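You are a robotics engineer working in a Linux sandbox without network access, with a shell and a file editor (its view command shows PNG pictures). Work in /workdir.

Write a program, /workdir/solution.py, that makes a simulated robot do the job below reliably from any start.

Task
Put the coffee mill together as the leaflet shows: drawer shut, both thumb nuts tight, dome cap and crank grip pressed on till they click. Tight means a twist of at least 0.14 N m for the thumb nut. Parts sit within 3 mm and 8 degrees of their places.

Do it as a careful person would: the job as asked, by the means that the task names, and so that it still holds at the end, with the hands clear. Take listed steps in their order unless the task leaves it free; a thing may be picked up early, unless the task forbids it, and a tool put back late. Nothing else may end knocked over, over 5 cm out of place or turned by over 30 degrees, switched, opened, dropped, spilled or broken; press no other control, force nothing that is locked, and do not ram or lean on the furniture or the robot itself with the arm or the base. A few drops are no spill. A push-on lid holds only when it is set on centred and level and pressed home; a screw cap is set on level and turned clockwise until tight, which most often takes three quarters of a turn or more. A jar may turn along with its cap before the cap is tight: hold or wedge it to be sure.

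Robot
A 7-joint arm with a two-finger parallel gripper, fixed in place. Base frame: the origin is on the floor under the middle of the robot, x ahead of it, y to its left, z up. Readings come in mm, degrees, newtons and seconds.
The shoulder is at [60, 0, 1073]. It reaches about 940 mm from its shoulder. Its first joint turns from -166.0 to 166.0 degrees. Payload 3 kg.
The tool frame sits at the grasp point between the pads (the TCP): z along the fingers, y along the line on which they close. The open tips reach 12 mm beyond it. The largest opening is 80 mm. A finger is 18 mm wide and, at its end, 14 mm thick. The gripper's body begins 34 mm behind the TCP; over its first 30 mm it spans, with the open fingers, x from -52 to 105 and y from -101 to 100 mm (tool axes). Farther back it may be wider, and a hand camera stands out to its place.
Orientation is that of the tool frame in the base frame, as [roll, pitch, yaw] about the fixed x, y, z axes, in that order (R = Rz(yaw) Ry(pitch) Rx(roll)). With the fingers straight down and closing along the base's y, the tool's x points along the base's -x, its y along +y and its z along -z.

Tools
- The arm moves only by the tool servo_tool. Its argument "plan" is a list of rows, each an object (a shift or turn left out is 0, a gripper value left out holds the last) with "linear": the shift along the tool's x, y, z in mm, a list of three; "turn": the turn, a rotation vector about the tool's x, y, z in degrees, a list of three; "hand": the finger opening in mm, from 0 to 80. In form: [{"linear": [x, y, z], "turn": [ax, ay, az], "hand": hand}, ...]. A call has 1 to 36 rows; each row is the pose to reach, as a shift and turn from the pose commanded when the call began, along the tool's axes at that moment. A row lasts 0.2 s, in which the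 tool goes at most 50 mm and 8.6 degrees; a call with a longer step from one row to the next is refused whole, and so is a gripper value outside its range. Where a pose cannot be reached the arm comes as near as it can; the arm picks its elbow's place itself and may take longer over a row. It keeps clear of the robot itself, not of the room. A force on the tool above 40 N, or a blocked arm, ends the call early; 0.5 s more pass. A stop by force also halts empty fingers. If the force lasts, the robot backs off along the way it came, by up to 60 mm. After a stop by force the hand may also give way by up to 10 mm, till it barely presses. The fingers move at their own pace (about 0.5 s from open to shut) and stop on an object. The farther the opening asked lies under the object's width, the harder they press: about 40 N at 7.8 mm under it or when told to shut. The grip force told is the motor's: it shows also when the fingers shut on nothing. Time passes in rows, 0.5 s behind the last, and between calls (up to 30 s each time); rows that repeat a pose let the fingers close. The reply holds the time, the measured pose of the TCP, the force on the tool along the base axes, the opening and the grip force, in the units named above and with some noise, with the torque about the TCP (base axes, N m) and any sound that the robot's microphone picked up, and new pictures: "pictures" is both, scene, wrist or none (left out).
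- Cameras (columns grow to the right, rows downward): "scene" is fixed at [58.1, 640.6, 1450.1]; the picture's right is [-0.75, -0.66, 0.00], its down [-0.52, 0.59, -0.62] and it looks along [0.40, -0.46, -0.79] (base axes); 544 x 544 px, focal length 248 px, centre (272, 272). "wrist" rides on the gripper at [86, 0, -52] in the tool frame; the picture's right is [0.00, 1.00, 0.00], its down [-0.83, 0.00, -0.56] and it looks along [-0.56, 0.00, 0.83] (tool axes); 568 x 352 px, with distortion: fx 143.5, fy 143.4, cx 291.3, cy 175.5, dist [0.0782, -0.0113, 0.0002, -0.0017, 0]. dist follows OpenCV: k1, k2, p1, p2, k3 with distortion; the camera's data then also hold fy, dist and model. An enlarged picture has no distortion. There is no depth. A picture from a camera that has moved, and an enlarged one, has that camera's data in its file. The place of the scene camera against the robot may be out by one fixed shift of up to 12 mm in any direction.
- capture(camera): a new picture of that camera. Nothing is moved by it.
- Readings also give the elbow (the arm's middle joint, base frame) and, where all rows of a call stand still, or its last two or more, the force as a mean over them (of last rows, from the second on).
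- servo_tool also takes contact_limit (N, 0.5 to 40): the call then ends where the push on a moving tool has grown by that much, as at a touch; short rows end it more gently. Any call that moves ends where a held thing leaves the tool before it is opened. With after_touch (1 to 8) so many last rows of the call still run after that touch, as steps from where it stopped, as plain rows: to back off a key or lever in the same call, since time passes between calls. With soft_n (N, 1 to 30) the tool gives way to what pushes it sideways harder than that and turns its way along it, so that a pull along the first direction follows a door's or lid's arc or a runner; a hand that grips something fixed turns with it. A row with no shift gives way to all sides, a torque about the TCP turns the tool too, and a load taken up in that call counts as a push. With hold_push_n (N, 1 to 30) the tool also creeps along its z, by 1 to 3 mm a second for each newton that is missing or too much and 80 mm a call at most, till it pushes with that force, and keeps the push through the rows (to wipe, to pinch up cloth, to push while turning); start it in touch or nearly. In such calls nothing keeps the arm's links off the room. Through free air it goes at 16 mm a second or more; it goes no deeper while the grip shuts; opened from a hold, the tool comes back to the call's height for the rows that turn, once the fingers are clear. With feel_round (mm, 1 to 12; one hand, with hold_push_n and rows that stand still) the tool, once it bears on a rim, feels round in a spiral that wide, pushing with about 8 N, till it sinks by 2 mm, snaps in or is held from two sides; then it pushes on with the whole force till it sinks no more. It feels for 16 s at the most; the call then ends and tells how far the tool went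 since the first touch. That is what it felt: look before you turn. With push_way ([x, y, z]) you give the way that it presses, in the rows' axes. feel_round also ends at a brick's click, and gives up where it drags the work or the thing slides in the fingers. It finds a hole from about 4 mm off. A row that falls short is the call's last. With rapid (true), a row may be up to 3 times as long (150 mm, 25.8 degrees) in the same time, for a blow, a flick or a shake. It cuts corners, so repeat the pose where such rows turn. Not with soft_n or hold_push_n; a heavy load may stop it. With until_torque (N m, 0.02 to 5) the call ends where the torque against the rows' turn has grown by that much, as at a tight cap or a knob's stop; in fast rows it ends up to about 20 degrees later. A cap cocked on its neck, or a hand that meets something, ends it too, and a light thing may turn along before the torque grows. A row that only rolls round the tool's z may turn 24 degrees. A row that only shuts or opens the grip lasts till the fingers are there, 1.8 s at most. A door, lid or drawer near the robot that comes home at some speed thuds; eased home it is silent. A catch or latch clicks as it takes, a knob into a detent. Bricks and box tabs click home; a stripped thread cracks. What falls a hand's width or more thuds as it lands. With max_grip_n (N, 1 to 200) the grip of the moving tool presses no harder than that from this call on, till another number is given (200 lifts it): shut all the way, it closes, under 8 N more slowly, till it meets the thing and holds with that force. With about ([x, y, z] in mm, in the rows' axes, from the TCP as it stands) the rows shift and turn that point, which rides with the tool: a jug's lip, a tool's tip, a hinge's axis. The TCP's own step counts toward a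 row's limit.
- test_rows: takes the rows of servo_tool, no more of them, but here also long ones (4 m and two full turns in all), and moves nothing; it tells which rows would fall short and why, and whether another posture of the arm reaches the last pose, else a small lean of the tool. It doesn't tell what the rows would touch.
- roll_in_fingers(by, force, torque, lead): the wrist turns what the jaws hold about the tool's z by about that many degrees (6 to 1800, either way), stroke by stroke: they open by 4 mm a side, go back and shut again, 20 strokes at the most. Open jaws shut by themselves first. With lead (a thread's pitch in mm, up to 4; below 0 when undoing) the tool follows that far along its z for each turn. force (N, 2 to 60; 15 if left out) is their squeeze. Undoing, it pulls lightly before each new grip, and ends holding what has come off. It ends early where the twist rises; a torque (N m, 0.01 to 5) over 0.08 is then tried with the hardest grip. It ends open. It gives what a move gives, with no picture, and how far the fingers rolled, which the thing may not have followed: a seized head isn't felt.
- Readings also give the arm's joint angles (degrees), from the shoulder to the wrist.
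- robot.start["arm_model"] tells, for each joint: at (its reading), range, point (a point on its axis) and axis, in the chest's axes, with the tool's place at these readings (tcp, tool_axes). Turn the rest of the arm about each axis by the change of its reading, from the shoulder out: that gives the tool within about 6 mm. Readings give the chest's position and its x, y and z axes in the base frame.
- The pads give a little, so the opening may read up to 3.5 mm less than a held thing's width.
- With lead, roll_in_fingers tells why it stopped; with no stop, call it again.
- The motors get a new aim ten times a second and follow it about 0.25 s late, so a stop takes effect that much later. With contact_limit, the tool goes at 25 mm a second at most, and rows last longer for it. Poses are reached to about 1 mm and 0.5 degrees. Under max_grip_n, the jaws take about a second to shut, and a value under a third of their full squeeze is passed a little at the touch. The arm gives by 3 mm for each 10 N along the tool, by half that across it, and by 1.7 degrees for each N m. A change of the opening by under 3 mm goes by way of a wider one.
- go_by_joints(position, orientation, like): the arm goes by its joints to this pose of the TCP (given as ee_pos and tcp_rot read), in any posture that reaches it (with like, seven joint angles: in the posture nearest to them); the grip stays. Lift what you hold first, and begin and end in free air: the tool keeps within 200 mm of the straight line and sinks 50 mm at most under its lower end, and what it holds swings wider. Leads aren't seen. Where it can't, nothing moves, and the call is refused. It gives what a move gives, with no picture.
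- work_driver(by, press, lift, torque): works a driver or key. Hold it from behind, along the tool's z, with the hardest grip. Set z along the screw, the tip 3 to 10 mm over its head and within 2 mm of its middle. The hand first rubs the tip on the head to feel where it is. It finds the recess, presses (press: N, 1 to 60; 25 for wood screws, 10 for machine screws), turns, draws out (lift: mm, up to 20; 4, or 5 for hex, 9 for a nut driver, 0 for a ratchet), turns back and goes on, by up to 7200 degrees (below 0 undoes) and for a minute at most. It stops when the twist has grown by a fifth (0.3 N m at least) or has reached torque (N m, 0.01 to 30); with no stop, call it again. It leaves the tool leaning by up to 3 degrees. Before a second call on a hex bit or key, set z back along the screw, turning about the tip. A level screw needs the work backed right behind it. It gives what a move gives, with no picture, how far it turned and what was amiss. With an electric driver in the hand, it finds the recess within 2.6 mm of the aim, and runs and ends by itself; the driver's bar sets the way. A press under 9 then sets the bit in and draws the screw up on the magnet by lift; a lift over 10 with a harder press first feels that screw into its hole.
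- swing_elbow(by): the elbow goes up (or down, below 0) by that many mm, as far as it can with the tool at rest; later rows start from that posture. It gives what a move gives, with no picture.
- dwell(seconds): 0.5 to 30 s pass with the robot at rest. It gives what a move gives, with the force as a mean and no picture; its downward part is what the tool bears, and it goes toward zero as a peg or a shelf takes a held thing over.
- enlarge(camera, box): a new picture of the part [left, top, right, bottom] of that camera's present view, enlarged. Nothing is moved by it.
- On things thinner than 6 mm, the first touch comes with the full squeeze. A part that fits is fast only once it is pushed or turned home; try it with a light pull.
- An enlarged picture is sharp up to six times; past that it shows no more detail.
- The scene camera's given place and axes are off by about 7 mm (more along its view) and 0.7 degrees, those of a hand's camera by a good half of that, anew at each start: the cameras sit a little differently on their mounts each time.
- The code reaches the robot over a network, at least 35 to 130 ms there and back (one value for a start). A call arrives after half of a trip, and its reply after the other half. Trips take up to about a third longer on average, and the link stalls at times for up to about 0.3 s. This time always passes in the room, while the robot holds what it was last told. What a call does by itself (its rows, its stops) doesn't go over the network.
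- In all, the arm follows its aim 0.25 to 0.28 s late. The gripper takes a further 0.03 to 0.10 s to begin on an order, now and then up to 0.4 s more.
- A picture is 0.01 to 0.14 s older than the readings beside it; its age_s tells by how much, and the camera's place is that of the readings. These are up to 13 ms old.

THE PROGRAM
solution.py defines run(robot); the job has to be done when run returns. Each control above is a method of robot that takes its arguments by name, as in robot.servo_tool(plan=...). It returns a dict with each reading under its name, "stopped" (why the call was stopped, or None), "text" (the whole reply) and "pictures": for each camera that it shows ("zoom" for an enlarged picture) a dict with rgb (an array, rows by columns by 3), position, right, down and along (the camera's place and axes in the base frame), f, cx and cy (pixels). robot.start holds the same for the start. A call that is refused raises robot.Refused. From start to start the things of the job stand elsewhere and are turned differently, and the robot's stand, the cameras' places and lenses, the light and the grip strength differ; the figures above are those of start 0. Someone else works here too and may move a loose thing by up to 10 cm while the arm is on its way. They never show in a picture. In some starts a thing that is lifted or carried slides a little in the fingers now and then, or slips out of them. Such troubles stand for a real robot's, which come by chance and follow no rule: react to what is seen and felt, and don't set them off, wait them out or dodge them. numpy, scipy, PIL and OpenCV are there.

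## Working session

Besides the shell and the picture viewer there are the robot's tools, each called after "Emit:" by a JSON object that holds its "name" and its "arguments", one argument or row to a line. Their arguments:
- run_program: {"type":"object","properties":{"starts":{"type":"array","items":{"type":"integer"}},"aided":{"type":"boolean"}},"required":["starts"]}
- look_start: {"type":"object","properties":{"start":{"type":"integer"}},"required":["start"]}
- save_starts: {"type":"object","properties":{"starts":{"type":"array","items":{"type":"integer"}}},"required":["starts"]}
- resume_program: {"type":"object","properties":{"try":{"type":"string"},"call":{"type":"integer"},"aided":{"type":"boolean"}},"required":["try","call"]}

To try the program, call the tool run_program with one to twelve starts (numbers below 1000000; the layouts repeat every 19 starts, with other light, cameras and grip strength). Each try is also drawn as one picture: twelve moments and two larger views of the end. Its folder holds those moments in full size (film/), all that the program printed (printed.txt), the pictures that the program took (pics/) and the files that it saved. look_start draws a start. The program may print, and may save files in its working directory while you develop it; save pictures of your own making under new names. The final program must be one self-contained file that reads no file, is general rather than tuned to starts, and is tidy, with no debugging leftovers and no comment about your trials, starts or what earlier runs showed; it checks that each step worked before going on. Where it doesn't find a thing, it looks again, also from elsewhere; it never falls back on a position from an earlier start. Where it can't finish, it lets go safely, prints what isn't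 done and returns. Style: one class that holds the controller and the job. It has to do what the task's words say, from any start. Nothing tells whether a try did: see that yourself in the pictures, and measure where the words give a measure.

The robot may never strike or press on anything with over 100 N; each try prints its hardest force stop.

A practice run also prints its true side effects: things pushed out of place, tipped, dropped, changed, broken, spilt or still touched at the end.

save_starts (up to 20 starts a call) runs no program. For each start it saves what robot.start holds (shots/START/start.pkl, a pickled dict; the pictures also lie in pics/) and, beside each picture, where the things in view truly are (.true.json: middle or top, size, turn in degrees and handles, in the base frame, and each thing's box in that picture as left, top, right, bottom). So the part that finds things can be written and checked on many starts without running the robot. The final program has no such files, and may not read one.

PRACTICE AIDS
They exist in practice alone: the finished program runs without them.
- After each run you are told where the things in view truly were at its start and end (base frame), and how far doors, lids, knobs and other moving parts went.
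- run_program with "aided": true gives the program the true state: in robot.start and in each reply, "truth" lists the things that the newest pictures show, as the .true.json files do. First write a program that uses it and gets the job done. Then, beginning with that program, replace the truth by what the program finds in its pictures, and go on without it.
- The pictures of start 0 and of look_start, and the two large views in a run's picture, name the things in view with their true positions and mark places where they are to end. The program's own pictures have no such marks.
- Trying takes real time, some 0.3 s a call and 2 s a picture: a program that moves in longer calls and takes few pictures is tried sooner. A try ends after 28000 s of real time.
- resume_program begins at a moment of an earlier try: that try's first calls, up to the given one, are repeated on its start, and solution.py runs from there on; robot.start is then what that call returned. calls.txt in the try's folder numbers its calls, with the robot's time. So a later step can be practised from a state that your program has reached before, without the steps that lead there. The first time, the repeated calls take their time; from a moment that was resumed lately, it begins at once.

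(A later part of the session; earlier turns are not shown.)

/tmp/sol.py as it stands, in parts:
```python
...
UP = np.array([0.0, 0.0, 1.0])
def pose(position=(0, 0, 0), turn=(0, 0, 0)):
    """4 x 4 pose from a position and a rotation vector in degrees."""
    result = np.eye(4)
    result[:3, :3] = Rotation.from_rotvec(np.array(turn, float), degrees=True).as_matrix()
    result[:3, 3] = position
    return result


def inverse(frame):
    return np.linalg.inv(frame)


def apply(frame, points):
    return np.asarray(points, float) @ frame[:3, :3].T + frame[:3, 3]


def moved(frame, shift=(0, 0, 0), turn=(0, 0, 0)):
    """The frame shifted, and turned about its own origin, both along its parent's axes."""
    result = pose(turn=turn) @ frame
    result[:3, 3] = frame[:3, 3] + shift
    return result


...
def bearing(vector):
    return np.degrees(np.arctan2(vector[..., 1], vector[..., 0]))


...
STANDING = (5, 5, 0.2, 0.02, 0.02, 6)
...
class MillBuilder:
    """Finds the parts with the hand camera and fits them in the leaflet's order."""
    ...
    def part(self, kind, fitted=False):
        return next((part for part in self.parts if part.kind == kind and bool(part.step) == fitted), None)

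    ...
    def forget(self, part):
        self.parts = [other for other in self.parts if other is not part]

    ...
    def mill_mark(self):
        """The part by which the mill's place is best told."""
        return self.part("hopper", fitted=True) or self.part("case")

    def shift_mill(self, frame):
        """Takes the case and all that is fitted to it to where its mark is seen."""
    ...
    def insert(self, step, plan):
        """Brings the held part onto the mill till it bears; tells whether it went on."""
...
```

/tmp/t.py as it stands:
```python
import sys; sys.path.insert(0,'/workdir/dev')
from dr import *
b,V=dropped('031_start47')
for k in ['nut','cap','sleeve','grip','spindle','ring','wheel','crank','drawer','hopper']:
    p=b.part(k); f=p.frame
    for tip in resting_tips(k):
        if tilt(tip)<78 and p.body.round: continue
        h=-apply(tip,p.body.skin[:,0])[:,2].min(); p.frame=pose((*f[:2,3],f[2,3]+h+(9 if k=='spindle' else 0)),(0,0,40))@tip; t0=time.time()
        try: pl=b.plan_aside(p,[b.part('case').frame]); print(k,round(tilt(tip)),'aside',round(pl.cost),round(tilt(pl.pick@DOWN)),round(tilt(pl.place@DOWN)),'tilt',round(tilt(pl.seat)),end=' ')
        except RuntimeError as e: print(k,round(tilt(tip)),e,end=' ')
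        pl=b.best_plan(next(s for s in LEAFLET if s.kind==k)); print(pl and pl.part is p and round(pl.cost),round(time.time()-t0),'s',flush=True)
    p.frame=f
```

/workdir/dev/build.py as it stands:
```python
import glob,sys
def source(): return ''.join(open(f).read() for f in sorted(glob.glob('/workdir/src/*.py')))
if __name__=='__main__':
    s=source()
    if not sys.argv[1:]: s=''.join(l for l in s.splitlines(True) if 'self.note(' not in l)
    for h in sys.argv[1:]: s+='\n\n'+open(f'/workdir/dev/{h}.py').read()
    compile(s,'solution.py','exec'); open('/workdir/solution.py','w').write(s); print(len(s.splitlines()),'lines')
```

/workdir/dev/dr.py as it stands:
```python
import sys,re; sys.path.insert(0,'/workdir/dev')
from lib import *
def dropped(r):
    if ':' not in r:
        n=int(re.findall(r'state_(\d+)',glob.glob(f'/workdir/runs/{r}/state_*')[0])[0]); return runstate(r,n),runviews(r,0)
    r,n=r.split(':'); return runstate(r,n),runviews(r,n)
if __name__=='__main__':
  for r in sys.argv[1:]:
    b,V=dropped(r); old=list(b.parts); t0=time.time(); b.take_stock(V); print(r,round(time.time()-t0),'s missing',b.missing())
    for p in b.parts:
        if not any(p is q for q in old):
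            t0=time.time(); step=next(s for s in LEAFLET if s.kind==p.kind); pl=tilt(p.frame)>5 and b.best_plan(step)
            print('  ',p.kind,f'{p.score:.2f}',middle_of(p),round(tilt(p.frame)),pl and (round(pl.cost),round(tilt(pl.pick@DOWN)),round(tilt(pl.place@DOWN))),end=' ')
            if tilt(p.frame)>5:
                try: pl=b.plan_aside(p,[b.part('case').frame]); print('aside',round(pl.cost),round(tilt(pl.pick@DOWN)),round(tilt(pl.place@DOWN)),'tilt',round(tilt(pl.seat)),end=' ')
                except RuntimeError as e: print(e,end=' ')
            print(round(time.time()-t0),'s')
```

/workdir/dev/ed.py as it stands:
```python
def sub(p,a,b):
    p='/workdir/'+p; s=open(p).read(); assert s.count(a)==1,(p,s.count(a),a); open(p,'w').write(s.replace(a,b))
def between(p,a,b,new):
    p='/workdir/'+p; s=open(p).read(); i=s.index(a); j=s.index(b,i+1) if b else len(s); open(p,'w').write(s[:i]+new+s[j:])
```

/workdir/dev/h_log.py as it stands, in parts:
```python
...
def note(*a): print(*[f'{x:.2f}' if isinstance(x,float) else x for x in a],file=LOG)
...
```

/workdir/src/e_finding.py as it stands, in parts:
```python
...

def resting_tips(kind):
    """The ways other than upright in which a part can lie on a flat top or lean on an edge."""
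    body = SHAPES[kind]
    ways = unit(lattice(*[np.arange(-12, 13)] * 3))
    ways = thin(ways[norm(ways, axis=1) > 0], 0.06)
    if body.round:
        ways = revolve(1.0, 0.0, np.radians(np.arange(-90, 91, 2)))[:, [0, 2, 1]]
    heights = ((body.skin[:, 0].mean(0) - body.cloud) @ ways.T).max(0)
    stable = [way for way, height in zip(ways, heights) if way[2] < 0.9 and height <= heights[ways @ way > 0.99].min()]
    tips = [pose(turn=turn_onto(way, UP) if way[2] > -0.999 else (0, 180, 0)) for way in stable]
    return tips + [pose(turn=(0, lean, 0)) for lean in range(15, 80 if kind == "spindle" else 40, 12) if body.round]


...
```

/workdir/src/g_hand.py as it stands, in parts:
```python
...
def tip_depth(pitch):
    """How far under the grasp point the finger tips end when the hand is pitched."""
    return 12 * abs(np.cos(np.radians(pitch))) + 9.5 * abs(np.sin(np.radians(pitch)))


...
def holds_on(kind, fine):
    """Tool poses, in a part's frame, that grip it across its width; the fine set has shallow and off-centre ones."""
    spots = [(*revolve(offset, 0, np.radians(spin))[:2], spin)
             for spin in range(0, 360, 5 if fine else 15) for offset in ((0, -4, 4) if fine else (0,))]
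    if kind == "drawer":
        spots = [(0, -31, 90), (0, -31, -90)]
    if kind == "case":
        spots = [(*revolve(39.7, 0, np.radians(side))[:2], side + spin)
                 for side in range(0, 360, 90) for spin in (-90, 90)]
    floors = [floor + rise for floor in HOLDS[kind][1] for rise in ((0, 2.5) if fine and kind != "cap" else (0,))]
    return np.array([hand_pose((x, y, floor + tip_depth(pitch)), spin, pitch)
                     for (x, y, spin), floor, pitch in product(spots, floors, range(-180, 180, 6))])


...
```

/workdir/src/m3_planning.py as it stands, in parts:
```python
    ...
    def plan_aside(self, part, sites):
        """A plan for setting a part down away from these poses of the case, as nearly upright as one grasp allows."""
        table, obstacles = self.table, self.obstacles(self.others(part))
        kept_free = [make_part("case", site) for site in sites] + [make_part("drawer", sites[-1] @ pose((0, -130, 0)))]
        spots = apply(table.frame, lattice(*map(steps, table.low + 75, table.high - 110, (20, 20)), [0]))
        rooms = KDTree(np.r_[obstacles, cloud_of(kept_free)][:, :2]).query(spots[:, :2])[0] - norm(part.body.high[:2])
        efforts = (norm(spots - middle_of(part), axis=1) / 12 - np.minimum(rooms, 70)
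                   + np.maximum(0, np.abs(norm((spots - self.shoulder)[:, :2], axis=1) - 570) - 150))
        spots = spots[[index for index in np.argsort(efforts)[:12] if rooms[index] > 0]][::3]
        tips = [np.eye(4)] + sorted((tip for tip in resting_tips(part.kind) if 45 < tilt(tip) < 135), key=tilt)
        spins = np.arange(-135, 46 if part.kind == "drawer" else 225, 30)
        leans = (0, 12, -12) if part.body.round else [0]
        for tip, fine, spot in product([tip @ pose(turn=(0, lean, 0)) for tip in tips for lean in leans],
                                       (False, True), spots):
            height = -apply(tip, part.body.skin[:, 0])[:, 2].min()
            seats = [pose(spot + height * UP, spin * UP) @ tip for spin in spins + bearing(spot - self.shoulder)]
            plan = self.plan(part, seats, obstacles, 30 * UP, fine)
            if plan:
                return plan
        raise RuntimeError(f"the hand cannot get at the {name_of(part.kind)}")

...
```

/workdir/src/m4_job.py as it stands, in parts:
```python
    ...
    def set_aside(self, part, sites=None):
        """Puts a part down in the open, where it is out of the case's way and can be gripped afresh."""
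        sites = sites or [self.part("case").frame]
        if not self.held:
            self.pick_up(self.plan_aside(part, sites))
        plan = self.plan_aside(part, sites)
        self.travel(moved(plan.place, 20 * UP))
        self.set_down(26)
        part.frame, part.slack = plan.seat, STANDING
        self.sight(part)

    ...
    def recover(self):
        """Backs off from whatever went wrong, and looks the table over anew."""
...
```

```bash
cat /tmp/o1 /tmp/o2
```

```text
nut 180 the hand cannot get at the nut False 1 s
nut 90 aside 20 24 54 tilt 12 False 2 s
cap 180 the hand cannot get at the cap None 1 s
cap 170 the hand cannot get at the cap None 0 s
cap 110 aside 4 8 12 tilt 90 None 0 s
cap 90 aside 3 0 0 tilt 90 20 3 s
sleeve 180 the hand cannot get at the sleeve None 1 s
sleeve 90 aside 27 48 30 tilt 12 21 5 s
grip 170 aside 27 26 52 tilt 92 None 2 s
grip 80 aside 29 28 54 tilt 0 22 2 s
spindle 94 aside 34 40 54 tilt 0 30 1 s
ring 180 the hand cannot get at the ring None 1 s
ring 90 aside 25 44 37 tilt 12 27 5 s
wheel 180 the hand cannot get at the wheel None 1 s
wheel 86 aside 19 30 48 tilt 12 None 4 s
crank 113 the hand cannot get at the crank None 1 s
crank 90 the hand cannot get at the crank None 0 s
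crank 153 the hand cannot get at the crank None 0 s
crank 149 the hand cannot get at the crank None 0 s
crank 90 the hand cannot get at the crank 18 0 s
crank 175 the hand cannot get at the crank None 0 s
drawer 90 the hand cannot get at the drawer None 0 s
drawer 90 aside 3 0 0 tilt 90 None 0 s
drawer 180 the hand cannot get at the drawer None 0 s
drawer 90 the hand cannot get at the drawer None 0 s
hopper 120 aside 15 24 24 tilt 120 None 1 s
hopper 126 aside 15 25 19 tilt 120 None 4 s
hopper 135 aside 13 47 25 tilt 120 None 8 s
hopper 135 the hand cannot get at the hopper None 123 s
hopper 161 the hand cannot get at the hopper None 65 s
hopper 161 the hand cannot get at the hopper None 101 s
hopper 161 the hand cannot get at the hopper None 105 s
hopper 120 aside 15 24 24 tilt 120 None 6 s
0 740.5 cas .44 hop .69 blo .66 dra .58 cra .52 spi .50 gri .55 whe .59 rin .51 nut .68 nut .66 sle .65 cap .39  3 55
3 740.8 cas .43 hop .68 blo .70 dra .60 cra .53 spi .49 gri .60 whe .61 rin .62 nut .66 nut .66 sle .61 cap .45  3 42
6 740.6 cas .41 hop .59 blo .68 dra .51 cra .53 spi .41 gri .51 whe .55 rin .56 nut .62 nut .58 sle .58 cap .43  4 40
8 740.3 cas .52 hop .72 blo .71 dra .57 cra .58 spi .53 gri .63 whe .63 rin .55 nut .70 nut .65 sle .65 cap .52  3 39
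10 740.3 cas .53 hop .75 blo .78 dra .63 cra .61 spi .53 gri .58 whe .66 rin .63 nut .70 nut .69 sle .67 cap .52  15 57
11 740.7 cas .54 hop .70 blo .70 dra .57 cra .53 spi .55 gri .63 whe .62 rin .59 nut .68 nut .66 sle .59 cap .47  16 38
12 739.9 cas .49 hop .68 blo .67 dra .58 cra .52 spi .49 gri .51 whe .58 rin .61 nut .64 nut .63 sle .61 cap .42  16 43
13 739.9 cas .57 hop .72 blo .80 dra .58 cra .55 spi .56 gri .67 whe .54 rin .53 nut .69 nut .68 sle .66 cap .46  15 45
14 740.3 cas .50 hop .67 blo .67 dra .56 cra .55 spi .49 gri .62 whe .55 rin .58 nut .62 nut .62 sle .63 cap .44  14 61
15 740.5 cas .45 hop .66 blo .68 dra .59 cra .52 spi .45 gri .64 whe .60 rin .53 nut .65 nut .63 sle .63 cap .39  15 40
```

```bash
cd /workdir && kill -- -$(cat /tmp/bash_jobs.1000/ce99ee98d7bc/pid); cat /tmp/o2 | tail -3; export OMP_NUM_THREADS=1 OPENBLAS_NUM_THREADS=1 && python3 - <<'E'
import sys; sys.path.insert(0,'dev')
from ed import *
sub('src/g_hand.py','return 12 * abs(np.cos(np.radians(pitch))) + 9.5','return 12 * np.cos(np.radians(pitch)) + 9.5')
sub('src/g_hand.py','floor + tip_depth(pitch)), spin','floor + max(5, tip_depth(pitch))), spin')
E
sed -i "s/\['nut','cap','sleeve','grip','spindle','ring','wheel','crank','drawer','hopper'\]/['nut','cap','sleeve','grip','spindle','drawer']/" /tmp/t.py; python3 /tmp/t.py
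```

```text
13 739.9 cas .57 hop .72 blo .80 dra .58 cra .55 spi .56 gri .67 whe .54 rin .53 nut .69 nut .68 sle .66 cap .46  15 45
14 740.3 cas .50 hop .67 blo .67 dra .56 cra .55 spi .49 gri .62 whe .55 rin .58 nut .62 nut .62 sle .63 cap .44  14 61
15 740.5 cas .45 hop .66 blo .68 dra .59 cra .52 spi .45 gri .64 whe .60 rin .53 nut .65 nut .63 sle .63 cap .39  15 40
nut 180 the hand cannot get at the nut False 1 s
nut 90 aside 20 24 54 tilt 12 False 2 s
cap 180 aside 42 48 28 tilt 110 None 23 s
cap 170 aside 17 20 48 tilt 102 None 10 s
cap 110 aside 5 8 12 tilt 90 None 0 s
cap 90 aside 3 0 0 tilt 90 20 2 s
sleeve 180 the hand cannot get at the sleeve None 1 s
sleeve 90 aside 27 48 30 tilt 12 21 4 s
grip 170 aside 29 26 52 tilt 92 None 17 s
grip 80 aside 29 28 54 tilt 0 22 2 s
spindle 94 aside 34 40 54 tilt 0 30 2 s
drawer 90 the hand cannot get at the drawer None 0 s
drawer 90 aside 3 0 0 tilt 90 None 0 s
drawer 180 aside 19 36 54 tilt 90 None 0 s
drawer 90 the hand cannot get at the drawer None 0 s
```

```bash
cd /workdir && export OMP_NUM_THREADS=1 OPENBLAS_NUM_THREADS=1 && python3 - <<'E'
import sys; sys.path.insert(0,'dev')
from ed import *
between('src/m3_planning.py','        leans = (0, 12, -12)','        raise RuntimeError(f"the hand cannot get','''        for tip, lean, fine, spot in product(tips, (0, 12, -12, 24, -24) if part.body.round else [0], (0, 1), spots):
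            leaning = grounded(part.body, tip @ pose(turn=(0, lean, 0)))
            seats = [pose(spot, spin * UP) @ leaning for spin in spins + bearing(spot - self.shoulder)]
            plan = self.plan(part, seats, obstacles, 30 * UP, fine)
            if plan:
                plan.rest = plan.seat @ inverse(leaning) @ grounded(part.body, tip)
                return plan
''')
sub('src/m3_planning.py','(0, 1), spots):','(False, True), spots):')
sub('src/m3_planning.py','''        for tip, lean, fine, spot in product(tips, (0, 12, -12, 24, -24) if part.body.round else [0], (False''','''        leans = (0, 12, -12, 24, -24) if part.body.round else [0]
        for tip, lean, fine, spot in product(tips, leans, (False''')
sub('src/m4_job.py','part.frame, part.slack = plan.seat, STANDING','part.frame, part.slack = plan.rest, STANDING')
sub('src/e_finding.py','def resting_tips(kind):','''def grounded(body, tip):
    """The pose of a body that is tipped in this way and touches the level zero."""
    return pose(-apply(tip, body.skin[:, 0])[:, 2].min() * UP) @ tip


def resting_tips(kind):''')
E
python3 /tmp/t.py
cat > dev/h_tip.py <<'E'
_run=run
def run(robot):
    tb=MillBuilder.take_bearings; k=int(abs(robot.start['ee_pos'][0])*10); po=MillBuilder.put_on; ins=MillBuilder.insert
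    kinds=[('spindle','nut'),('grip','cap'),('sleeve','grip'),('nut','cap'),('spindle','grip')][k%5]
    def take_bearings(b):
        tb(b); note('TIP',kinds)
        for kind in kinds:
            p=b.part(kind); g=globals(); gr=g['grounded']
            try:
                g['grounded']=lambda body,tip: gr(body,tip@pose(turn=(0,dict(spindle=12,grip=35,nut=45,cap=70,sleeve=70)[kind],0)))
                b.set_aside(p)
            except RuntimeError as e: note('TIPPED',kind,repr(e))
            g['grounded']=gr
            if not b.held: b.forget(p)
        b.recover()
    def put_on(b,step):
        if step.kind=='wheel' and not hasattr(b,'faked'):
            b.faked=1; b.shift_mill(moved(b.mill_mark().frame,(-35,25,0),10*UP)); note('FAKE'); raise RuntimeError('fake move')
        return po(b,step)
    def insert(b,step,plan):
        if step.kind=='crank': plan.seat=moved(plan.seat,turn=(12 if k%2 else -12)*UP)
        return ins(b,step,plan)
    MillBuilder.take_bearings=take_bearings; MillBuilder.put_on=put_on; MillBuilder.insert=insert
    _run(robot)
E
python3 dev/build.py h_log h_a h_tip
```

```text
nut 180 the hand cannot get at the nut False 2 s
nut 90 aside 20 24 54 tilt 12 False 2 s
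cap 180 aside 16 18 48 tilt 114 None 26 s
cap 170 aside 17 20 48 tilt 102 None 12 s
cap 110 aside 5 8 12 tilt 90 None 1 s
cap 90 aside 12 18 48 tilt 24 20 3 s
sleeve 180 the hand cannot get at the sleeve None 2 s
sleeve 90 aside 27 48 30 tilt 12 21 3 s
grip 170 aside 29 26 52 tilt 92 None 20 s
grip 80 aside 29 28 54 tilt 0 22 1 s
spindle 94 aside 34 40 54 tilt 0 30 1 s
drawer 90 the hand cannot get at the drawer None 0 s
drawer 90 aside 3 0 0 tilt 90 None 0 s
drawer 180 aside 19 36 54 tilt 90 None 0 s
drawer 90 the hand cannot get at the drawer None 0 s
1903 lines
```

```bash
cd /workdir && export OMP_NUM_THREADS=1 OPENBLAS_NUM_THREADS=1 && sed -i 's/floor + max(5, tip_depth/floor + max(3, tip_depth/' src/g_hand.py && sed -i "s/\['nut','cap','sleeve','grip','spindle','drawer'\]/['nut']/" /tmp/t.py && python3 /tmp/t.py && python3 dev/build.py h_log h_a h_tip
```

```text
nut 180 aside 17 18 48 tilt 114 False 25 s
nut 90 aside 20 24 54 tilt 12 False 2 s
1903 lines
```

Emit:
{"name": "run_program", "arguments": {
  "starts": [1,2,4,5,9,12,14,15],
  "aided": true
}}

```text
start 1: the program ran to its end; ended at 1654 s after 1248 calls; force stops 0; side effects: none; picture: runs/034_start1/film.png
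truly, at the start (base frame, mm): coffee mill case middle [540.0, 352.0, 787.0], turned -39.0 degrees; burr ring middle [322.0, 628.0, 750.0], turned -69.0 degrees; mill spindle middle [515.0, 523.0, 807.0], turned -39.0 degrees; bean hopper middle [638.0, 194.0, 769.0], turned 125.0 degrees; spindle sleeve middle [369.0, 210.0, 746.0], turned 156.0 degrees; setting wheel middle [440.0, 543.0, 758.0], turned -60.0 degrees; mill crank middle [436.0, 197.0, 750.0], turned -120.0 degrees; mill drawer middle [226.0, 360.0, 758.0], turned 37.0 degrees; thumb nut middle [360.0, 286.0, 749.0], turned 33.0 degrees; thumb nut middle [372.0, 433.0, 749.0], turned -163.0 degrees; dome cap middle [424.0, 279.0, 748.0], turned 30.0 degrees; crank grip middle [312.0, 375.0, 759.0], turned 22.0 degrees; leaflet middle [748.0, 359.0, 888.0], turned -45.0 degrees
truly, at the end (base frame, mm): coffee mill case middle [498.0, 332.0, 787.0], turned -99.0 degrees; burr ring middle [498.0, 332.0, 818.0], turned -92.0 degrees; mill spindle middle [498.0, 332.0, 861.0], turned -52.0 degrees; bean hopper middle [499.0, 332.0, 849.0], turned -99.0 degrees; setting wheel middle [498.0, 331.0, 895.0], turned -84.0 degrees; mill crank middle [493.0, 294.0, 907.0], turned -99.0 degrees; mill drawer middle [471.0, 336.0, 774.0], turned -99.0 degrees; thumb nut middle [460.0, 384.0, 833.0], turned 45.0 degrees; thumb nut middle [537.0, 279.0, 833.0], turned 148.0 degrees; dome cap middle [498.0, 331.0, 924.0], turned 23.0 degrees; crank grip middle [487.0, 256.0, 921.0], turned -15.0 degrees; parts block middle [453.0, 534.0, 747.0], turned -39.0 degrees; leaflet middle [748.0, 359.0, 888.0], turned -45.0 degrees
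truly, parts that move: light switch rocker turns from -7 (shut) to 7 (open) degrees: 7 at the start, 7 to 7 on the way, 7 at the end
Fitting the setting wheel: fake move.
The coffee mill is put together.

start 2: the program ran to its end; ended at 2326 s after 1801 calls; force stops 1, the hardest at 40 N; side effects: none; picture: runs/034_start2/film.png
truly, at the start (base frame, mm): coffee mill case middle [616.0, 277.0, 787.0], turned -45.0 degrees; burr ring middle [336.0, 501.0, 750.0], turned 106.0 degrees; mill spindle middle [529.0, 399.0, 807.0], turned -47.0 degrees; bean hopper middle [669.0, 9.0, 769.0], turned -2.0 degrees; spindle sleeve middle [377.0, 318.0, 746.0], turned -50.0 degrees; setting wheel middle [312.0, 412.0, 744.0], turned -175.0 degrees; mill crank middle [477.0, 218.0, 750.0], turned 134.0 degrees; mill drawer middle [288.0, 301.0, 758.0], turned -160.0 degrees; thumb nut middle [538.0, 79.0, 749.0], turned 131.0 degrees; thumb nut middle [505.0, 134.0, 749.0], turned -139.0 degrees; dome cap middle [380.0, 238.0, 748.0], turned 36.0 degrees; crank grip middle [404.0, 162.0, 759.0], turned 102.0 degrees; parts block middle [469.0, 419.0, 747.0], turned -47.0 degrees
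truly, at the end (base frame, mm): coffee mill case middle [595.0, 276.0, 787.0], turned -94.0 degrees; burr ring middle [595.0, 275.0, 818.0], turned 72.0 degrees; mill spindle middle [595.0, 275.0, 861.0], turned -50.0 degrees; bean hopper middle [595.0, 276.0, 849.0], turned 86.0 degrees; setting wheel middle [595.0, 275.0, 895.0], turned 180.0 degrees; mill crank middle [592.0, 237.0, 907.0], turned -94.0 degrees; mill drawer middle [568.0, 277.0, 774.0], turned -94.0 degrees; thumb nut middle [638.0, 227.0, 833.0], turned 121.0 degrees; thumb nut middle [552.0, 325.0, 833.0], turned -121.0 degrees; dome cap middle [594.0, 274.0, 925.0], turned 33.0 degrees; crank grip middle [589.0, 199.0, 919.0], turned 129.0 degrees; parts block middle [469.0, 419.0, 747.0], turned -47.0 degrees; leaflet middle [817.0, 296.0, 888.0], turned -44.0 degrees
truly, parts that move: light switch rocker turns from -7 (shut) to 7 (open) degrees: 7 at the start, 7 to 7 on the way, 7 at the end
Fitting the sleeve: the sleeve does not go on.
Fitting the sleeve: the sleeve does not go on.
Fitting the setting wheel: fake move.
Fitting the setting wheel: the setting wheel left the fingers.
Fitting the setting wheel: the setting wheel left the fingers.
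The coffee mill is put together.

start 4: the program ran to its end; ended at 2229 s after 1603 calls; force stops 1, the hardest at 40 N; side effects: none; picture: runs/034_start4/film.png
truly, at the start (base frame, mm): coffee mill case middle [648.0, 374.0, 787.0], turned -48.0 degrees; burr ring middle [395.0, 592.0, 750.0], turned 77.0 degrees; mill spindle middle [571.0, 482.0, 807.0], turned -36.0 degrees; bean hopper middle [794.0, 233.0, 769.0], turned -117.0 degrees; spindle sleeve middle [342.0, 349.0, 746.0], turned -106.0 degrees; setting wheel middle [538.0, 431.0, 758.0], turned -102.0 degrees; mill crank middle [557.0, 156.0, 750.0], turned 105.0 degrees; mill drawer middle [460.0, 302.0, 758.0], turned -61.0 degrees; thumb nut middle [595.0, 258.0, 749.0], turned 30.0 degrees; thumb nut middle [609.0, 93.0, 749.0], turned 12.0 degrees; dome cap middle [517.0, 537.0, 762.0], turned -141.0 degrees; crank grip middle [332.0, 543.0, 759.0], turned -160.0 degrees
truly, at the end (base frame, mm): coffee mill case middle [628.0, 326.0, 787.0], turned -71.0 degrees; burr ring middle [628.0, 326.0, 818.0], turned 36.0 degrees; mill spindle middle [629.0, 325.0, 861.0], turned -49.0 degrees; bean hopper middle [628.0, 325.0, 849.0], turned -71.0 degrees; setting wheel middle [629.0, 325.0, 895.0], turned -110.0 degrees; mill crank middle [641.0, 289.0, 907.0], turned -71.0 degrees; mill drawer middle [602.0, 316.0, 774.0], turned -71.0 degrees; thumb nut middle [569.0, 354.0, 833.0], turned 10.0 degrees; thumb nut middle [687.0, 298.0, 833.0], turned -7.0 degrees; dome cap middle [629.0, 324.0, 925.0], turned -167.0 degrees; crank grip middle [653.0, 252.0, 919.0], turned 159.0 degrees; parts block middle [509.0, 490.0, 747.0], turned -36.0 degrees;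 leaflet middle [882.0, 362.0, 888.0], turned -43.0 degrees
truly, parts that move: light switch rocker turns from -7 (shut) to 7 (open) degrees: 7 at the start, 7 to 7 on the way, 7 at the end
Fitting the spindle: the fingers missed the spindle.
Fitting the spindle: the spindle does not go on.
Fitting the spindle: something is in the hand's way.
Fitting the thumb nut: the thumb nut is not where it was.
Fitting the setting wheel: fake move.
The coffee mill is put together.

start 5: the program ran to its end; ended at 3469 s after 2373 calls; force stops 0; side effects: none; picture: runs/034_start5/film.png
truly, at the start (base frame, mm): coffee mill case middle [612.0, 333.0, 787.0], turned 39.0 degrees; burr ring middle [493.0, 260.0, 750.0], turned 168.0 degrees; mill spindle middle [471.0, 517.0, 807.0], turned -34.0 degrees; bean hopper middle [715.0, 175.0, 769.0], turned -131.0 degrees; spindle sleeve middle [553.0, 613.0, 746.0], turned 103.0 degrees; setting wheel middle [239.0, 464.0, 744.0], turned -105.0 degrees; mill crank middle [544.0, 160.0, 750.0], turned 152.0 degrees; mill drawer middle [316.0, 316.0, 758.0], turned -4.0 degrees; thumb nut middle [500.0, 410.0, 749.0], turned -163.0 degrees; thumb nut middle [402.0, 275.0, 749.0], turned 104.0 degrees; dome cap middle [222.0, 522.0, 748.0], turned -101.0 degrees; crank grip middle [195.0, 427.0, 759.0], turned 180.0 degrees
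truly, at the end (base frame, mm): coffee mill case middle [647.0, 113.0, 787.0], turned 99.0 degrees; mill spindle middle [646.0, 114.0, 861.0], turned 141.0 degrees; bean hopper middle [646.0, 114.0, 849.0], turned 98.0 degrees; spindle sleeve middle [553.0, 613.0, 746.0], turned 103.0 degrees; setting wheel middle [239.0, 464.0, 744.0], turned -105.0 degrees; mill crank middle [695.0, 196.0, 750.0], turned 4.0 degrees; mill drawer middle [679.0, 118.0, 774.0], turned 99.0 degrees; thumb nut middle [594.0, 152.0, 833.0], turned 0.0 degrees; thumb nut middle [699.0, 74.0, 833.0], turned -129.0 degrees; dome cap middle [230.0, 566.0, 749.0], turned 39.0 degrees; crank grip middle [195.0, 427.0, 759.0], turned 180.0 degrees; leaflet middle [769.0, 399.0, 888.0], turned -46.0 degrees
truly, parts that move: light switch rocker turns from -7 (shut) to 7 (open) degrees: 7 at the start, 7 to 7 on the way, 7 at the end
Fitting the thumb nut: the thumb nut is not where it was.
Fitting the thumb nut: the thumb nut is not where it was.
Fitting the thumb nut: something is in the hand's way.
Fitting the thumb nut: the thumb nut does not get tight.
Fitting the thumb nut: the thumb nut does not get tight.
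Fitting the thumb nut: the thumb nut does not get tight.
Fitting the thumb nut: the thumb nut does not get tight.
Stopped: 7 attempts failed. Not done: thumb nut, sleeve, setting wheel, crank, dome cap, crank grip, drawer.

start 9: the program ran to its end; ended at 1100 s after 870 calls; force stops 0; side effects: none; picture: runs/034_start9/film.png
truly, at the start (base frame, mm): coffee mill case middle [516.0, 429.0, 787.0], turned -61.0 degrees; burr ring middle [264.0, 534.0, 750.0], turned 137.0 degrees; mill spindle middle [482.0, 606.0, 807.0], turned -35.0 degrees; bean hopper middle [644.0, 290.0, 769.0], turned 81.0 degrees; spindle sleeve middle [186.0, 497.0, 746.0], turned 96.0 degrees; setting wheel middle [264.0, 666.0, 744.0], turned 135.0 degrees; mill crank middle [444.0, 290.0, 750.0], turned 49.0 degrees; mill drawer middle [306.0, 407.0, 758.0], turned -123.0 degrees; thumb nut middle [558.0, 209.0, 749.0], turned -50.0 degrees; thumb nut middle [411.0, 340.0, 749.0], turned 173.0 degrees; dome cap middle [321.0, 592.0, 748.0], turned 82.0 degrees; crank grip middle [347.0, 525.0, 759.0], turned -66.0 degrees
truly, at the end (base frame, mm): coffee mill case middle [516.0, 429.0, 787.0], turned -80.0 degrees; burr ring middle [515.0, 428.0, 818.0], turned 104.0 degrees; mill spindle middle [150.0, 535.0, 747.0], turned -37.0 degrees; bean hopper middle [644.0, 290.0, 769.0], turned 81.0 degrees; spindle sleeve middle [186.0, 497.0, 746.0], turned 96.0 degrees; setting wheel middle [264.0, 666.0, 744.0], turned 135.0 degrees; mill crank middle [444.0, 290.0, 750.0], turned 49.0 degrees; mill drawer middle [489.0, 424.0, 774.0], turned -80.0 degrees; thumb nut middle [558.0, 209.0, 749.0], turned -50.0 degrees; thumb nut middle [411.0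, 340.0, 749.0], turned 173.0 degrees; dome cap middle [321.0, 592.0, 748.0], turned 82.0 degrees; crank grip middle [222.0, 633.0, 760.0], turned 77.0 degrees; spoon pot middle [99.0, 658.0, 782.0], turned -45.0 degrees; cup peg middle [138.0, 753.0, 787.0], turned -45.0 degrees; cup peg middle [180.0, 795.0, 787.0], turned -45.0 degrees; post knob middle [54.0, 717.0, 751.0], turned -45.0 degrees
Fitting the spindle: the spindle is not where it was.
Fitting the spindle: the spindle is not where it was.
Fitting the spindle: the spindle is not where it was.
Fitting the spindle: the spindle is not where it was.
Fitting the spindle: the spindle is not where it was.
Fitting the spindle: the spindle is not where it was.
Fitting the spindle: the spindle is not where it was.
Stopped: 7 attempts failed. Not done: spindle, hopper, thumb nut, sleeve, setting wheel, crank, dome cap, crank grip, drawer.

start 12: the program ran to its end; ended at 2552 s after 1934 calls; force stops 0; side effects: none; picture: runs/034_start12/film.png
truly, at the start (base frame, mm): coffee mill case middle [548.0, 345.0, 787.0], turned 130.0 degrees; burr ring middle [221.0, 370.0, 750.0], turned 81.0 degrees; mill spindle middle [441.0, 472.0, 807.0], turned -57.0 degrees; bean hopper middle [667.0, 225.0, 769.0], turned -123.0 degrees; mill crank middle [559.0, 151.0, 750.0], turned -76.0 degrees; mill drawer middle [403.0, 243.0, 758.0], turned 140.0 degrees; thumb nut middle [357.0, 337.0, 749.0], turned -133.0 degrees; thumb nut middle [580.0, 47.0, 749.0], turned -36.0 degrees; dome cap middle [307.0, 419.0, 748.0], turned -60.0 degrees
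truly, at the end (base frame, mm): coffee mill case middle [489.0, 304.0, 787.0], turned -41.0 degrees; burr ring middle [490.0, 304.0, 818.0], turned 55.0 degrees; mill spindle middle [491.0, 303.0, 861.0], turned 38.0 degrees; bean hopper middle [490.0, 303.0, 849.0], turned -41.0 degrees; setting wheel middle [491.0, 303.0, 895.0], turned -156.0 degrees; mill crank middle [521.0, 279.0, 907.0], turned -40.0 degrees; mill drawer middle [471.0, 283.0, 774.0], turned -41.0 degrees; thumb nut middle [554.0, 308.0, 833.0], turned 178.0 degrees; thumb nut middle [424.0, 299.0, 833.0], turned 79.0 degrees; dome cap middle [492.0, 302.0, 924.0], turned -87.0 degrees; crank grip middle [550.0, 254.0, 920.0], turned 31.0 degrees; leaflet middle [702.0, 402.0, 888.0], turned -44.0 degrees; parts block middle [386.0, 502.0, 747.0], turned -57.0 degrees; light switch rocker middle [838.0, 343.0, 1193.0], turned to 7.0 degrees (shut -7.0, open 7.0)
truly, parts that move: light switch rocker turns from -7 (shut) to 7 (open) degrees: 7 at the start, 7 to 7 on the way, 7 at the end
Fitting the spindle: the spindle is not where it was.
Fitting the spindle: something is in the hand's way.
Fitting the spindle: something is in the hand's way.
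Fitting the sleeve: the sleeve left the fingers.
Fitting the setting wheel: fake move.
The coffee mill is put together.

start 14: the program ran to its end; ended at 2364 s after 1940 calls; force stops 0; side effects: none; picture: runs/034_start14/film.png
truly, at the start (base frame, mm): coffee mill case middle [588.0, 247.0, 787.0], turned 177.0 degrees; burr ring middle [420.0, 525.0, 759.0], turned -170.0 degrees; mill spindle middle [580.0, 474.0, 807.0], turned -45.0 degrees; bean hopper middle [800.0, 147.0, 769.0], turned 127.0 degrees; spindle sleeve middle [330.0, 584.0, 746.0], turned 126.0 degrees; setting wheel middle [654.0, 566.0, 744.0], turned -138.0 degrees; mill crank middle [783.0, 313.0, 750.0], turned 173.0 degrees; mill drawer middle [455.0, 359.0, 758.0], turned -160.0 degrees; thumb nut middle [431.0, 273.0, 749.0], turned 139.0 degrees; thumb nut middle [720.0, 56.0, 749.0], turned -132.0 degrees; crank grip middle [619.0, 414.0, 759.0], turned -77.0 degrees
truly, at the end (base frame, mm): coffee mill case middle [546.0, 250.0, 787.0], turned -136.0 degrees; burr ring middle [545.0, 251.0, 818.0], turned 152.0 degrees; mill spindle middle [545.0, 250.0, 862.0], turned -170.0 degrees; bean hopper middle [544.0, 250.0, 849.0], turned 44.0 degrees; setting wheel middle [544.0, 249.0, 895.0], turned -90.0 degrees; mill crank middle [517.0, 223.0, 907.0], turned -136.0 degrees; mill drawer middle [527.0, 271.0, 774.0], turned -136.0 degrees; thumb nut middle [545.0, 185.0, 833.0], turned -49.0 degrees; thumb nut middle [547.0, 316.0, 833.0], turned -146.0 degrees; dome cap middle [543.0, 249.0, 924.0], turned 86.0 degrees; crank grip middle [489.0, 196.0, 919.0], turned -91.0 degrees; parts block middle [520.0, 491.0, 747.0], turned -45.0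 degrees; leaflet middle [892.0, 363.0, 888.0], turned -45.0 degrees
truly, parts that move: light switch rocker turns from -7 (shut) to 7 (open) degrees: 7 at the start, 7 to 7 on the way, 7 at the end
Fitting the drawer: the drawer left the fingers.
Fitting the setting wheel: fake move.
Fitting the setting wheel: the setting wheel left the fingers.
Fitting the dome cap: the dome cap left the fingers.
The coffee mill is put together.

start 15: the program ran to its end; ended at 1317 s after 1046 calls; force stops 0; side effects: none; picture: runs/034_start15/film.png
truly, at the start (base frame, mm): coffee mill case middle [529.0, 263.0, 787.0], turned 56.0 degrees; burr ring middle [578.0, 386.0, 750.0], turned -159.0 degrees; mill spindle middle [473.0, 487.0, 807.0], turned -58.0 degrees; bean hopper middle [687.0, 59.0, 769.0], turned -36.0 degrees; spindle sleeve middle [500.0, 533.0, 746.0], turned -24.0 degrees; setting wheel middle [332.0, 435.0, 744.0], turned 28.0 degrees; mill crank middle [381.0, 214.0, 750.0], turned -92.0 degrees; mill drawer middle [312.0, 319.0, 758.0], turned -39.0 degrees; thumb nut middle [568.0, 98.0, 749.0], turned -122.0 degrees; thumb nut middle [572.0, 4.0, 749.0], turned -138.0 degrees; dome cap middle [354.0, 536.0, 762.0], turned -45.0 degrees; crank grip middle [212.0, 370.0, 759.0], turned -46.0 degrees; leaflet middle [776.0, 336.0, 888.0], turned -46.0 degrees
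truly, at the end (base frame, mm): coffee mill case middle [569.0, 237.0, 787.0], turned -80.0 degrees; burr ring middle [569.0, 238.0, 818.0], turned -179.0 degrees; mill spindle middle [569.0, 236.0, 861.0], turned -98.0 degrees; bean hopper middle [569.0, 236.0, 849.0], turned 100.0 degrees; setting wheel middle [569.0, 236.0, 895.0], turned -6.0 degrees; mill crank middle [574.0, 198.0, 907.0], turned -81.0 degrees; mill drawer middle [542.0, 233.0, 774.0], turned -81.0 degrees; thumb nut middle [622.0, 200.0, 833.0], turned -133.0 degrees; thumb nut middle [516.0, 275.0, 833.0], turned -135.0 degrees; dome cap middle [569.0, 235.0, 925.0], turned -80.0 degrees; crank grip middle [581.0, 160.0, 919.0], turned -100.0 degrees; leaflet middle [776.0, 336.0, 888.0], turned -46.0 degrees; parts block middle [418.0, 518.0, 747.0], turned -58.0 degrees
truly, parts that move: light switch rocker turns from -7 (shut) to 7 (open) degrees: 7 at the start, 7 to 7 on the way, 7 at the end
Fitting the setting wheel: fake move.
The coffee mill is put together.
```

```bash
cd /workdir; for s in 1 2 4 5 9 12 14 15; do echo == $s; grep -h "^TIP\|^TROUBLE\|MISSING" runs/034_start$s/log.txt | cut -c1-170; grep -h "^STOCK" runs/034_start$s/log.txt | grep -o "^STOCK [0-9]*\|[a-z]* [0-9.]*/t[0-9]*" | tr '\n' ' '; echo; done
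```

```text
== 1
TIP ('grip', 'cap')
TROUBLE 970 wheel RuntimeError('fake move') put_on
STOCK 66 STOCK 179 gri 0.63/t79 cap 0.29/t164 STOCK 1036 gri 0.63/t79 cap 0.32/t90 
== 2
TIP ('sleeve', 'grip')
TIPPED grip RuntimeError('the crank grip left the fingers')
TROUBLE 1011 sleeve RuntimeError('the sleeve does not go on') put_on < put_on
TROUBLE 1257 sleeve RuntimeError('the sleeve does not go on') put_on < put_on
TROUBLE 1355 wheel RuntimeError('fake move') put_on
TROUBLE 1436 wheel RuntimeError('the setting wheel left the fingers') lose_hold < act < follow < move < travel < insert < insert < put_on < put_on
TROUBLE 1518 wheel RuntimeError('the setting wheel left the fingers') lose_hold < act < follow < move < travel < insert < insert < put_on < put_on
STOCK 66 STOCK 171 sle 0.52/t89 STOCK 1079 sle 0.52/t90 STOCK 1325 STOCK 1423 STOCK 1504 STOCK 1586 whe 0.51/t27 
== 4
TIP ('spindle', 'nut')
TIPPED spindle RuntimeError('the spindle is not where it was')
TIPPED nut RuntimeError('the thumb nut is not where it was')
TROUBLE 266 spindle RuntimeError('the fingers missed the spindle') grip < pick_up < set_aside < put_on < put_on
TROUBLE 516 spindle RuntimeError('the spindle does not go on') put_on < put_on
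TROUBLE 595 spindle RuntimeError("something is in the hand's way") creep < grip < pick_up < set_aside < put_on < put_on
TROUBLE 1012 nut RuntimeError('the thumb nut is not where it was') require < sight < grip < pick_up < put_on < put_on
TROUBLE 1350 wheel RuntimeError('fake move') put_on
STOCK 64 STOCK 172 spi 0.37/t91 nut 0.42/t85 STOCK 336 spi 0.38/t93 nut 0.51/t90 STOCK 589 nut 0.50/t90 spi 0.35/t91 STOCK 664 nut 0.51/t90 spi 0.35/t91 STOCK 1082 STOCK 1418 
== 5
TIP ('nut', 'cap')
TIPPED nut RuntimeError('the thumb nut is not where it was')
TIPPED cap RuntimeError('the dome cap is not where it was')
STOCK 176 cas 0.42 hop 0.61 blo 0.68 dra 0.58 cra 0.45 spi 0.47 gri 0.61 whe 0.60 rin 0.51 nut 0.57 sle 0.58 MISSING nut cap
STOCK 662 cas 0.53 blo 0.65 cra 0.45 gri 0.54 whe 0.60 sle 0.57 cap 0.26/t39 MISSING nut
TROUBLE 797 nut RuntimeError('the thumb nut is not where it was') require < sight < tighten
STOCK 865 cas 0.53 blo 0.65 cra 0.45 gri 0.58 whe 0.60 sle 0.57 MISSING cap
TROUBLE 898 nut RuntimeError('the thumb nut is not where it was') require < sight < tighten
STOCK 967 cas 0.53 blo 0.66 cra 0.44 gri 0.58 whe 0.58 sle 0.58 MISSING cap
TROUBLE 1148 nut RuntimeError("something is in the hand's way") creep < tighten
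STOCK 1219 cas 0.53 blo 0.66 cra 0.45 gri 0.61 whe 0.59 sle 0.57 MISSING cap
TROUBLE 1519 nut RuntimeError('the thumb nut does not get tight') require < tighten
STOCK 1592 cas 0.53 blo 0.66 gri 0.61 whe 0.60 sle 0.57 cra 0.46 MISSING cap
TROUBLE 1803 nut RuntimeError('the thumb nut does not get tight') require < tighten
STOCK 1874 cas 0.53 blo 0.67 gri 0.58 whe 0.60 sle 0.58 cra 0.35 MISSING cap
TROUBLE 2086 nut RuntimeError('the thumb nut does not get tight') require < tighten
STOCK 2159 cas 0.53 blo 0.69 gri 0.58 whe 0.61 sle 0.57 cra 0.30 MISSING cap
TROUBLE 2370 nut RuntimeError('the thumb nut does not get tight') require < tighten
STOCK 64 STOCK 176 STOCK 662 cap 0.26/t39 STOCK 718 nut 0.30/t89 cap 0.31/t146 STOCK 865 STOCK 967 STOCK 1219 STOCK 1592 STOCK 1874 STOCK 2159 
== 9
TIP ('spindle', 'grip')
TIPPED spindle RuntimeError('the spindle is not where it was')
TIPPED grip RuntimeError('the crank grip is not where it was')
STOCK 173 cas 0.51 hop 0.68 blo 0.76 dra 0.55 cra 0.53 whe 0.61 rin 0.62 nut 0.64 nut 0.64 sle 0.53 cap 0.43 gri 0.62/t164 MISSING spindle
TROUBLE 338 spindle RuntimeError('the spindle is not where it was') require < sight < grip < pick_up < put_on < put_on
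TROUBLE 417 spindle RuntimeError('the spindle is not where it was') require < sight < grip < pick_up < put_on < put_on
TROUBLE 493 spindle RuntimeError('the spindle is not where it was') require < sight < grip < pick_up < put_on < put_on
TROUBLE 567 spindle RuntimeError('the spindle is not where it was') require < sight < grip < pick_up < put_on < put_on
TROUBLE 645 spindle RuntimeError('the spindle is not where it was') require < sight < grip < pick_up < put_on < put_on
STOCK 718 cas 0.59 hop 0.67 blo 0.76 cra 0.54 whe 0.62 nut 0.65 nut 0.64 sle 0.59 cap 0.45 gri 0.60/t164 MISSING spindle
TROUBLE 790 spindle RuntimeError('the spindle is not where it was') require < sight < grip < pick_up < put_on < put_on
TROUBLE 867 spindle RuntimeError('the spindle is not where it was') require < sight < grip < pick_up < put_on < put_on
STOCK 63 STOCK 173 gri 0.62/t164 STOCK 333 gri 0.62/t164 spi 0.29/t18 STOCK 412 gri 0.59/t164 spi 0.29/t22 STOCK 488 gri 0.61/t164 spi 0.27/t18 STOCK 563 gri 0.59/t164 spi 0.29/t18 STOCK 640 gri 0.59/t164 spi 0.28/t22 STOCK 718 gri 0.60/t164 STOCK 785 gri 0.63/t164 spi 0.27/t18 STOCK 862 gri 0.61/t164 spi 0.32/t18 
== 12
TIP ('spindle', 'nut')
TIPPED spindle RuntimeError('the spindle is not where it was')
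TIPPED nut RuntimeError('the thumb nut is not where it was')
TROUBLE 335 spindle RuntimeError('the spindle is not where it was') require < sight < set_aside < put_on < put_on
STOCK 403 cas 0.55 hop 0.67 blo 0.74 cra 0.50 gri 0.59 whe 0.63 nut 0.64 sle 0.65 cap 0.43 nut 0.48/t89 MISSING spindle
STOCK 468 cas 0.55 hop 0.67 blo 0.72 cra 0.50 gri 0.57 whe 0.61 nut 0.65 sle 0.65 cap 0.40 nut 0.51/t90 MISSING spindle
STOCK 532 cas 0.55 hop 0.66 blo 0.72 cra 0.50 gri 0.59 whe 0.57 nut 0.66 sle 0.66 cap 0.45 nut 0.53/t90 MISSING spindle
TROUBLE 606 spindle RuntimeError("something is in the hand's way") creep < grip < pick_up < put_on < put_on
STOCK 674 cas 0.55 hop 0.68 blo 0.73 cra 0.50 gri 0.60 whe 0.63 nut 0.64 sle 0.67 cap 0.42 nut 0.50/t89 MISSING spindle
STOCK 739 cas 0.55 hop 0.68 blo 0.72 cra 0.51 gri 0.57 whe 0.62 nut 0.62 sle 0.63 cap 0.42 nut 0.48/t90 MISSING spindle
STOCK 800 cas 0.55 hop 0.67 blo 0.72 cra 0.50 gri 0.59 whe 0.58 nut 0.64 sle 0.64 cap 0.45 nut 0.50/t90 MISSING spindle
TROUBLE 872 spindle RuntimeError("something is in the hand's way") creep < grip < pick_up < put_on < put_on
TROUBLE 1571 sleeve RuntimeError('the sleeve left the fingers') lose_hold < act < follow < move < travel < insert < insert < put_on < put_on
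TROUBLE 1664 wheel RuntimeError('fake move') put_on
STOCK 64 STOCK 171 spi 0.35/t93 nut 0.51/t89 STOCK 403 nut 0.48/t89 STOCK 468 nut 0.51/t90 STOCK 532 nut 0.53/t90 STOCK 600 nut 0.56/t90 spi 0.32/t95 STOCK 674 nut 0.50/t89 STOCK 739 nut 0.48/t90 STOCK 800 nut 0.50/t90 STOCK 866 nut 0.56/t90 spi 0.32/t95 STOCK 939 nut 0.49/t90 spi 0.36/t94 STOCK 1636 STOCK 1729 
== 14
TIP ('spindle', 'nut')
TIPPED spindle RuntimeError('the spindle is not where it was')
TIPPED nut RuntimeError('the thumb nut is not where it was')
TROUBLE 199 drawer RuntimeError('the drawer left the fingers') lose_hold < act < follow < move < pick_up < put_on < put_on
TROUBLE 1499 wheel RuntimeError('fake move') put_on
TROUBLE 1578 wheel RuntimeError('the setting wheel left the fingers') lose_hold < act < follow < move < pick_up < put_on < put_on
TROUBLE 1722 cap RuntimeError('the dome cap left the fingers') lose_hold < act < follow < move < travel < insert < insert < put_on < put_on
STOCK 65 rin 0.57/t38 STOCK 173 rin 0.56/t38 spi 0.32/t94 nut 0.44/t87 STOCK 268 rin 0.55/t38 nut 0.43/t90 spi 0.33/t95 STOCK 1567 STOCK 1645 STOCK 1791 
== 15
TIP ('sleeve', 'grip')
TIPPED sleeve RuntimeError('the hand cannot get at the sleeve')
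TIPPED grip RuntimeError('the crank grip is not where it was')
TROUBLE 797 wheel RuntimeError('fake move') put_on
STOCK 65 STOCK 139 STOCK 864 
```

```bash
cd /workdir && cat > dev/seg.sh <<'E'
#!/bin/bash
# seg.sh RUN from to [grep pattern]
awk -v a=$2 -v b=$3 '/^  [0-9]+ /{n=$1} n>=a && n<=b' /workdir/runs/$1/log.txt | grep -E "${4:-.}" | sed -E 's/servo_tool/sv/; s/ +/ /g; s/\{.contact_limit.: ([0-9.]+)\}/cl\1/; s/, /,/g' | cut -c1-${5:-150}
E
chmod +x dev/seg.sh; echo 5; dev/seg.sh 034_start5 716 800 'hold|short|stroke|track.* nut|TOUCH|HEARD'; dev/seg.sh 034_start5 868 900 'hold|short|stroke|track.* nut|TOUCH|HEARD'; dev/seg.sh 034_start5 967 1150 'hold|short|stroke|TOUCH|HEARD' | awk 'NR<8 || NR%5==0'; cat dev/lk.py
```

```text
5
 track 722 nut 1 True 0.53 [-0.8 -0.17 0.99] [1.78 0.88 1.78]
 track 725 nut 1 True 0.62 [-0.09 -0.39 -0.52] [-1.23 -0.92 0.56]
 hold 729 nut 0.57 [ 0.05 -0.76 0.02] [-0.06 -0. -0.51] true-est [ 3.89 -5.99 -0.39] tilt 90 90.91
 734 sv 19 cl4 1047.40 [361.6,329.7,761.0] F [-0.6,-0.5,0.3] M 0.01 o 19.30 q 89 37 -24 129 -45 52 -24 row 19: TOUCH; the commanded pose now lies on t
 track 737 nut 1 True 0.53 [ 2.21 -2.01 0.01] [-0. -0. 0.]
 track 742 nut 1 True 0.42 [-2.07 -2.62 -0. ] [-0. -0. -0.]
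 track 745 nut 1 True 0.32 [0.13 0.2 0.03] [-0. -0. -0.01]
 hold 749 nut 0.25 [-0.02 -0.14 -0.01] [0.01 0. 0.01] true-est [1.91 3.1 0.56] tilt 180 0.11
 hold 755 nut 0.43 [ 1.98 0.41 -1.55] [ 0.07 -7.94 0.01] true-est [ 2.39 6.59 -1.43] tilt 180 7.94
 hold 759 nut 0.39 [0. 0.11 0. ] [0.02 0. 0.02] true-est [ 2.62 6.36 -2.32] tilt 172 0.26
 hold 761 nut 0.33 [-0. 0.06 -0. ] [-0.01 0. -0.01] true-est [ 2.92 5.8 -2.45] tilt 172 0.26
 764 sv 11 cl5 1086.20 [591.0,373.2,853.2] F [-0.1,-0.7,0.1] M 0.03 o 19.30 q 55 41 -21 93 6 59 -42 row 4: TOUCH; the commanded pose now lies on the r
 765 sv 11 cl5 1087.70 [591.1,373.2,852.9] F [-0.6,0.1,-0.7] M 0.05 o 19.30 q 55 41 -21 93 6 59 -42 row 4: TOUCH; the commanded pose now lies on the r
short nut 11.68 [0. 0. 0.]
 hold 769 nut 0.34 [ 0. -0.01 -0. ] [-0.01 -0. -0.01] true-est [ 2.14 6.43 -3.14] tilt 168 0.37
 hold 771 nut 0.30 [0. 0.04 0. ] [-0.01 -0. -0.01] true-est [ 2.64 5.8 -2.05] tilt 168 0.27
 774 sv 12 cl5 1097.40 [590.5,373.0,852.9] F [1.0,-0.1,0.2] M 0.00 o 19.30 q 54 41 -20 93 5 59 -41 row 5: TOUCH; the commanded pose now lies on the ro
 775 sv 11 cl5 1098.90 [591.1,372.5,852.2] F [0.1,-0.1,-0.8] M -0.01 o 19.30 q 54 41 -20 93 5 59 -41 row 4: TOUCH; the commanded pose now lies on the 
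short nut 11.00 [0. 0. 0.]
 hold 779 nut 0.42 [-3.45 -0.08 0.16] [ 0.13 -10.55 0.04] true-est [ 2.33 4.19 -0.85] tilt 165 11.09
 hold 782 nut 0.41 [ 0. 0.08 -0. ] [ 0.02 -0. 0.04] true-est [ 3.31 3.92 -2.61] tilt 153 0.32
 hold 784 nut 0.34 [-0.01 0.02 -0. ] [-0. -0. -0.01] true-est [ 2.79 3.95 -2.22] tilt 154 0.31
 787 sv 11 cl5 1111.20 [591.9,372.2,849.1] F [-2.7,-0.2,0.4] M -0.02 o 19.30 q 52 49 -21 78 6 78 -27 row 6: TOUCH; the commanded pose now lies on the 
 788 sv 8 cl5 1112.50 [591.7,372.2,848.9] F [-1.0,0.0,-0.2] M 0.01 o 19.30 q 53 49 -21 79 6 77 -27 row 3: TOUCH; the commanded pose now lies on the ro
short nut 7.08 [0. 0. 0.]
 track 797 nut 1 False 0.25 [0. 0. 0.] [0. 0. 0.]
 track 870 nut 1 True 0.26 [-1.86 4.96 -0. ] [-0. -0. 0.01]
stroke 6.00 44.48 0 0.01 0.00
 track 877 nut 1 True 0.30 [-7.12 1.82 0.01] [-0. -0. 0.02]
stroke 5.88 45.33 0 0.08 1.70
 track 884 nut 1 True 0.28 [-0.86 0.69 0.02] [ 0. -0. 0.03]
stroke 5.75 45.45 0 0.10 1.90
 track 891 nut 1 True 0.33 [-4.86 1.47 -0. ] [ 0. 0. -0.]
stroke 5.62 45.41 0 0.03 0.00
 track 898 nut 1 False 0.26 [0. 0. 0.] [0. 0. 0.]
stroke 5.50 45.37 0 0.03 2.20
stroke 5.37 45.41 0 0.07 2.40
stroke 5.25 45.00 0 0.04 0.00
stroke 5.12 45.39 0 0.07 0.20
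stroke 4.99 44.86 0 0.06 0.40
stroke 4.87 45.24 0 0.02 0.10
stroke 4.74 45.15 0 0.05 0.50
stroke 4.37 44.93 0 0.05 0.60
stroke 3.74 45.05 0 0.05 1.50
stroke 3.06 49.85 0 0.09 1.00
stroke 2.31 60.99 0 -0.02 0.10
import sys; sys.path.insert(0,'/workdir/dev')
from lib import *
# usage: lk.py cols scale RUN:n,n,.. ...
ims=[]
for a in sys.argv[3:]:
  r,ns=a.split(':'); L=looks(r)
  for n in map(int,ns.split(',')):
    n=max(k for k in L if k<=n); d=L[n]; im=draw(d.view,[make_part(d.kind,d.after)],1,d.others)[::-1,::-1].copy(); cv2.putText(im,f'{r[9:]}:{n}',(4,18),0,.6,(255,0,0),2); ims.append(im)
sheet(ims,int(sys.argv[1]),scale=float(sys.argv[2]))
```

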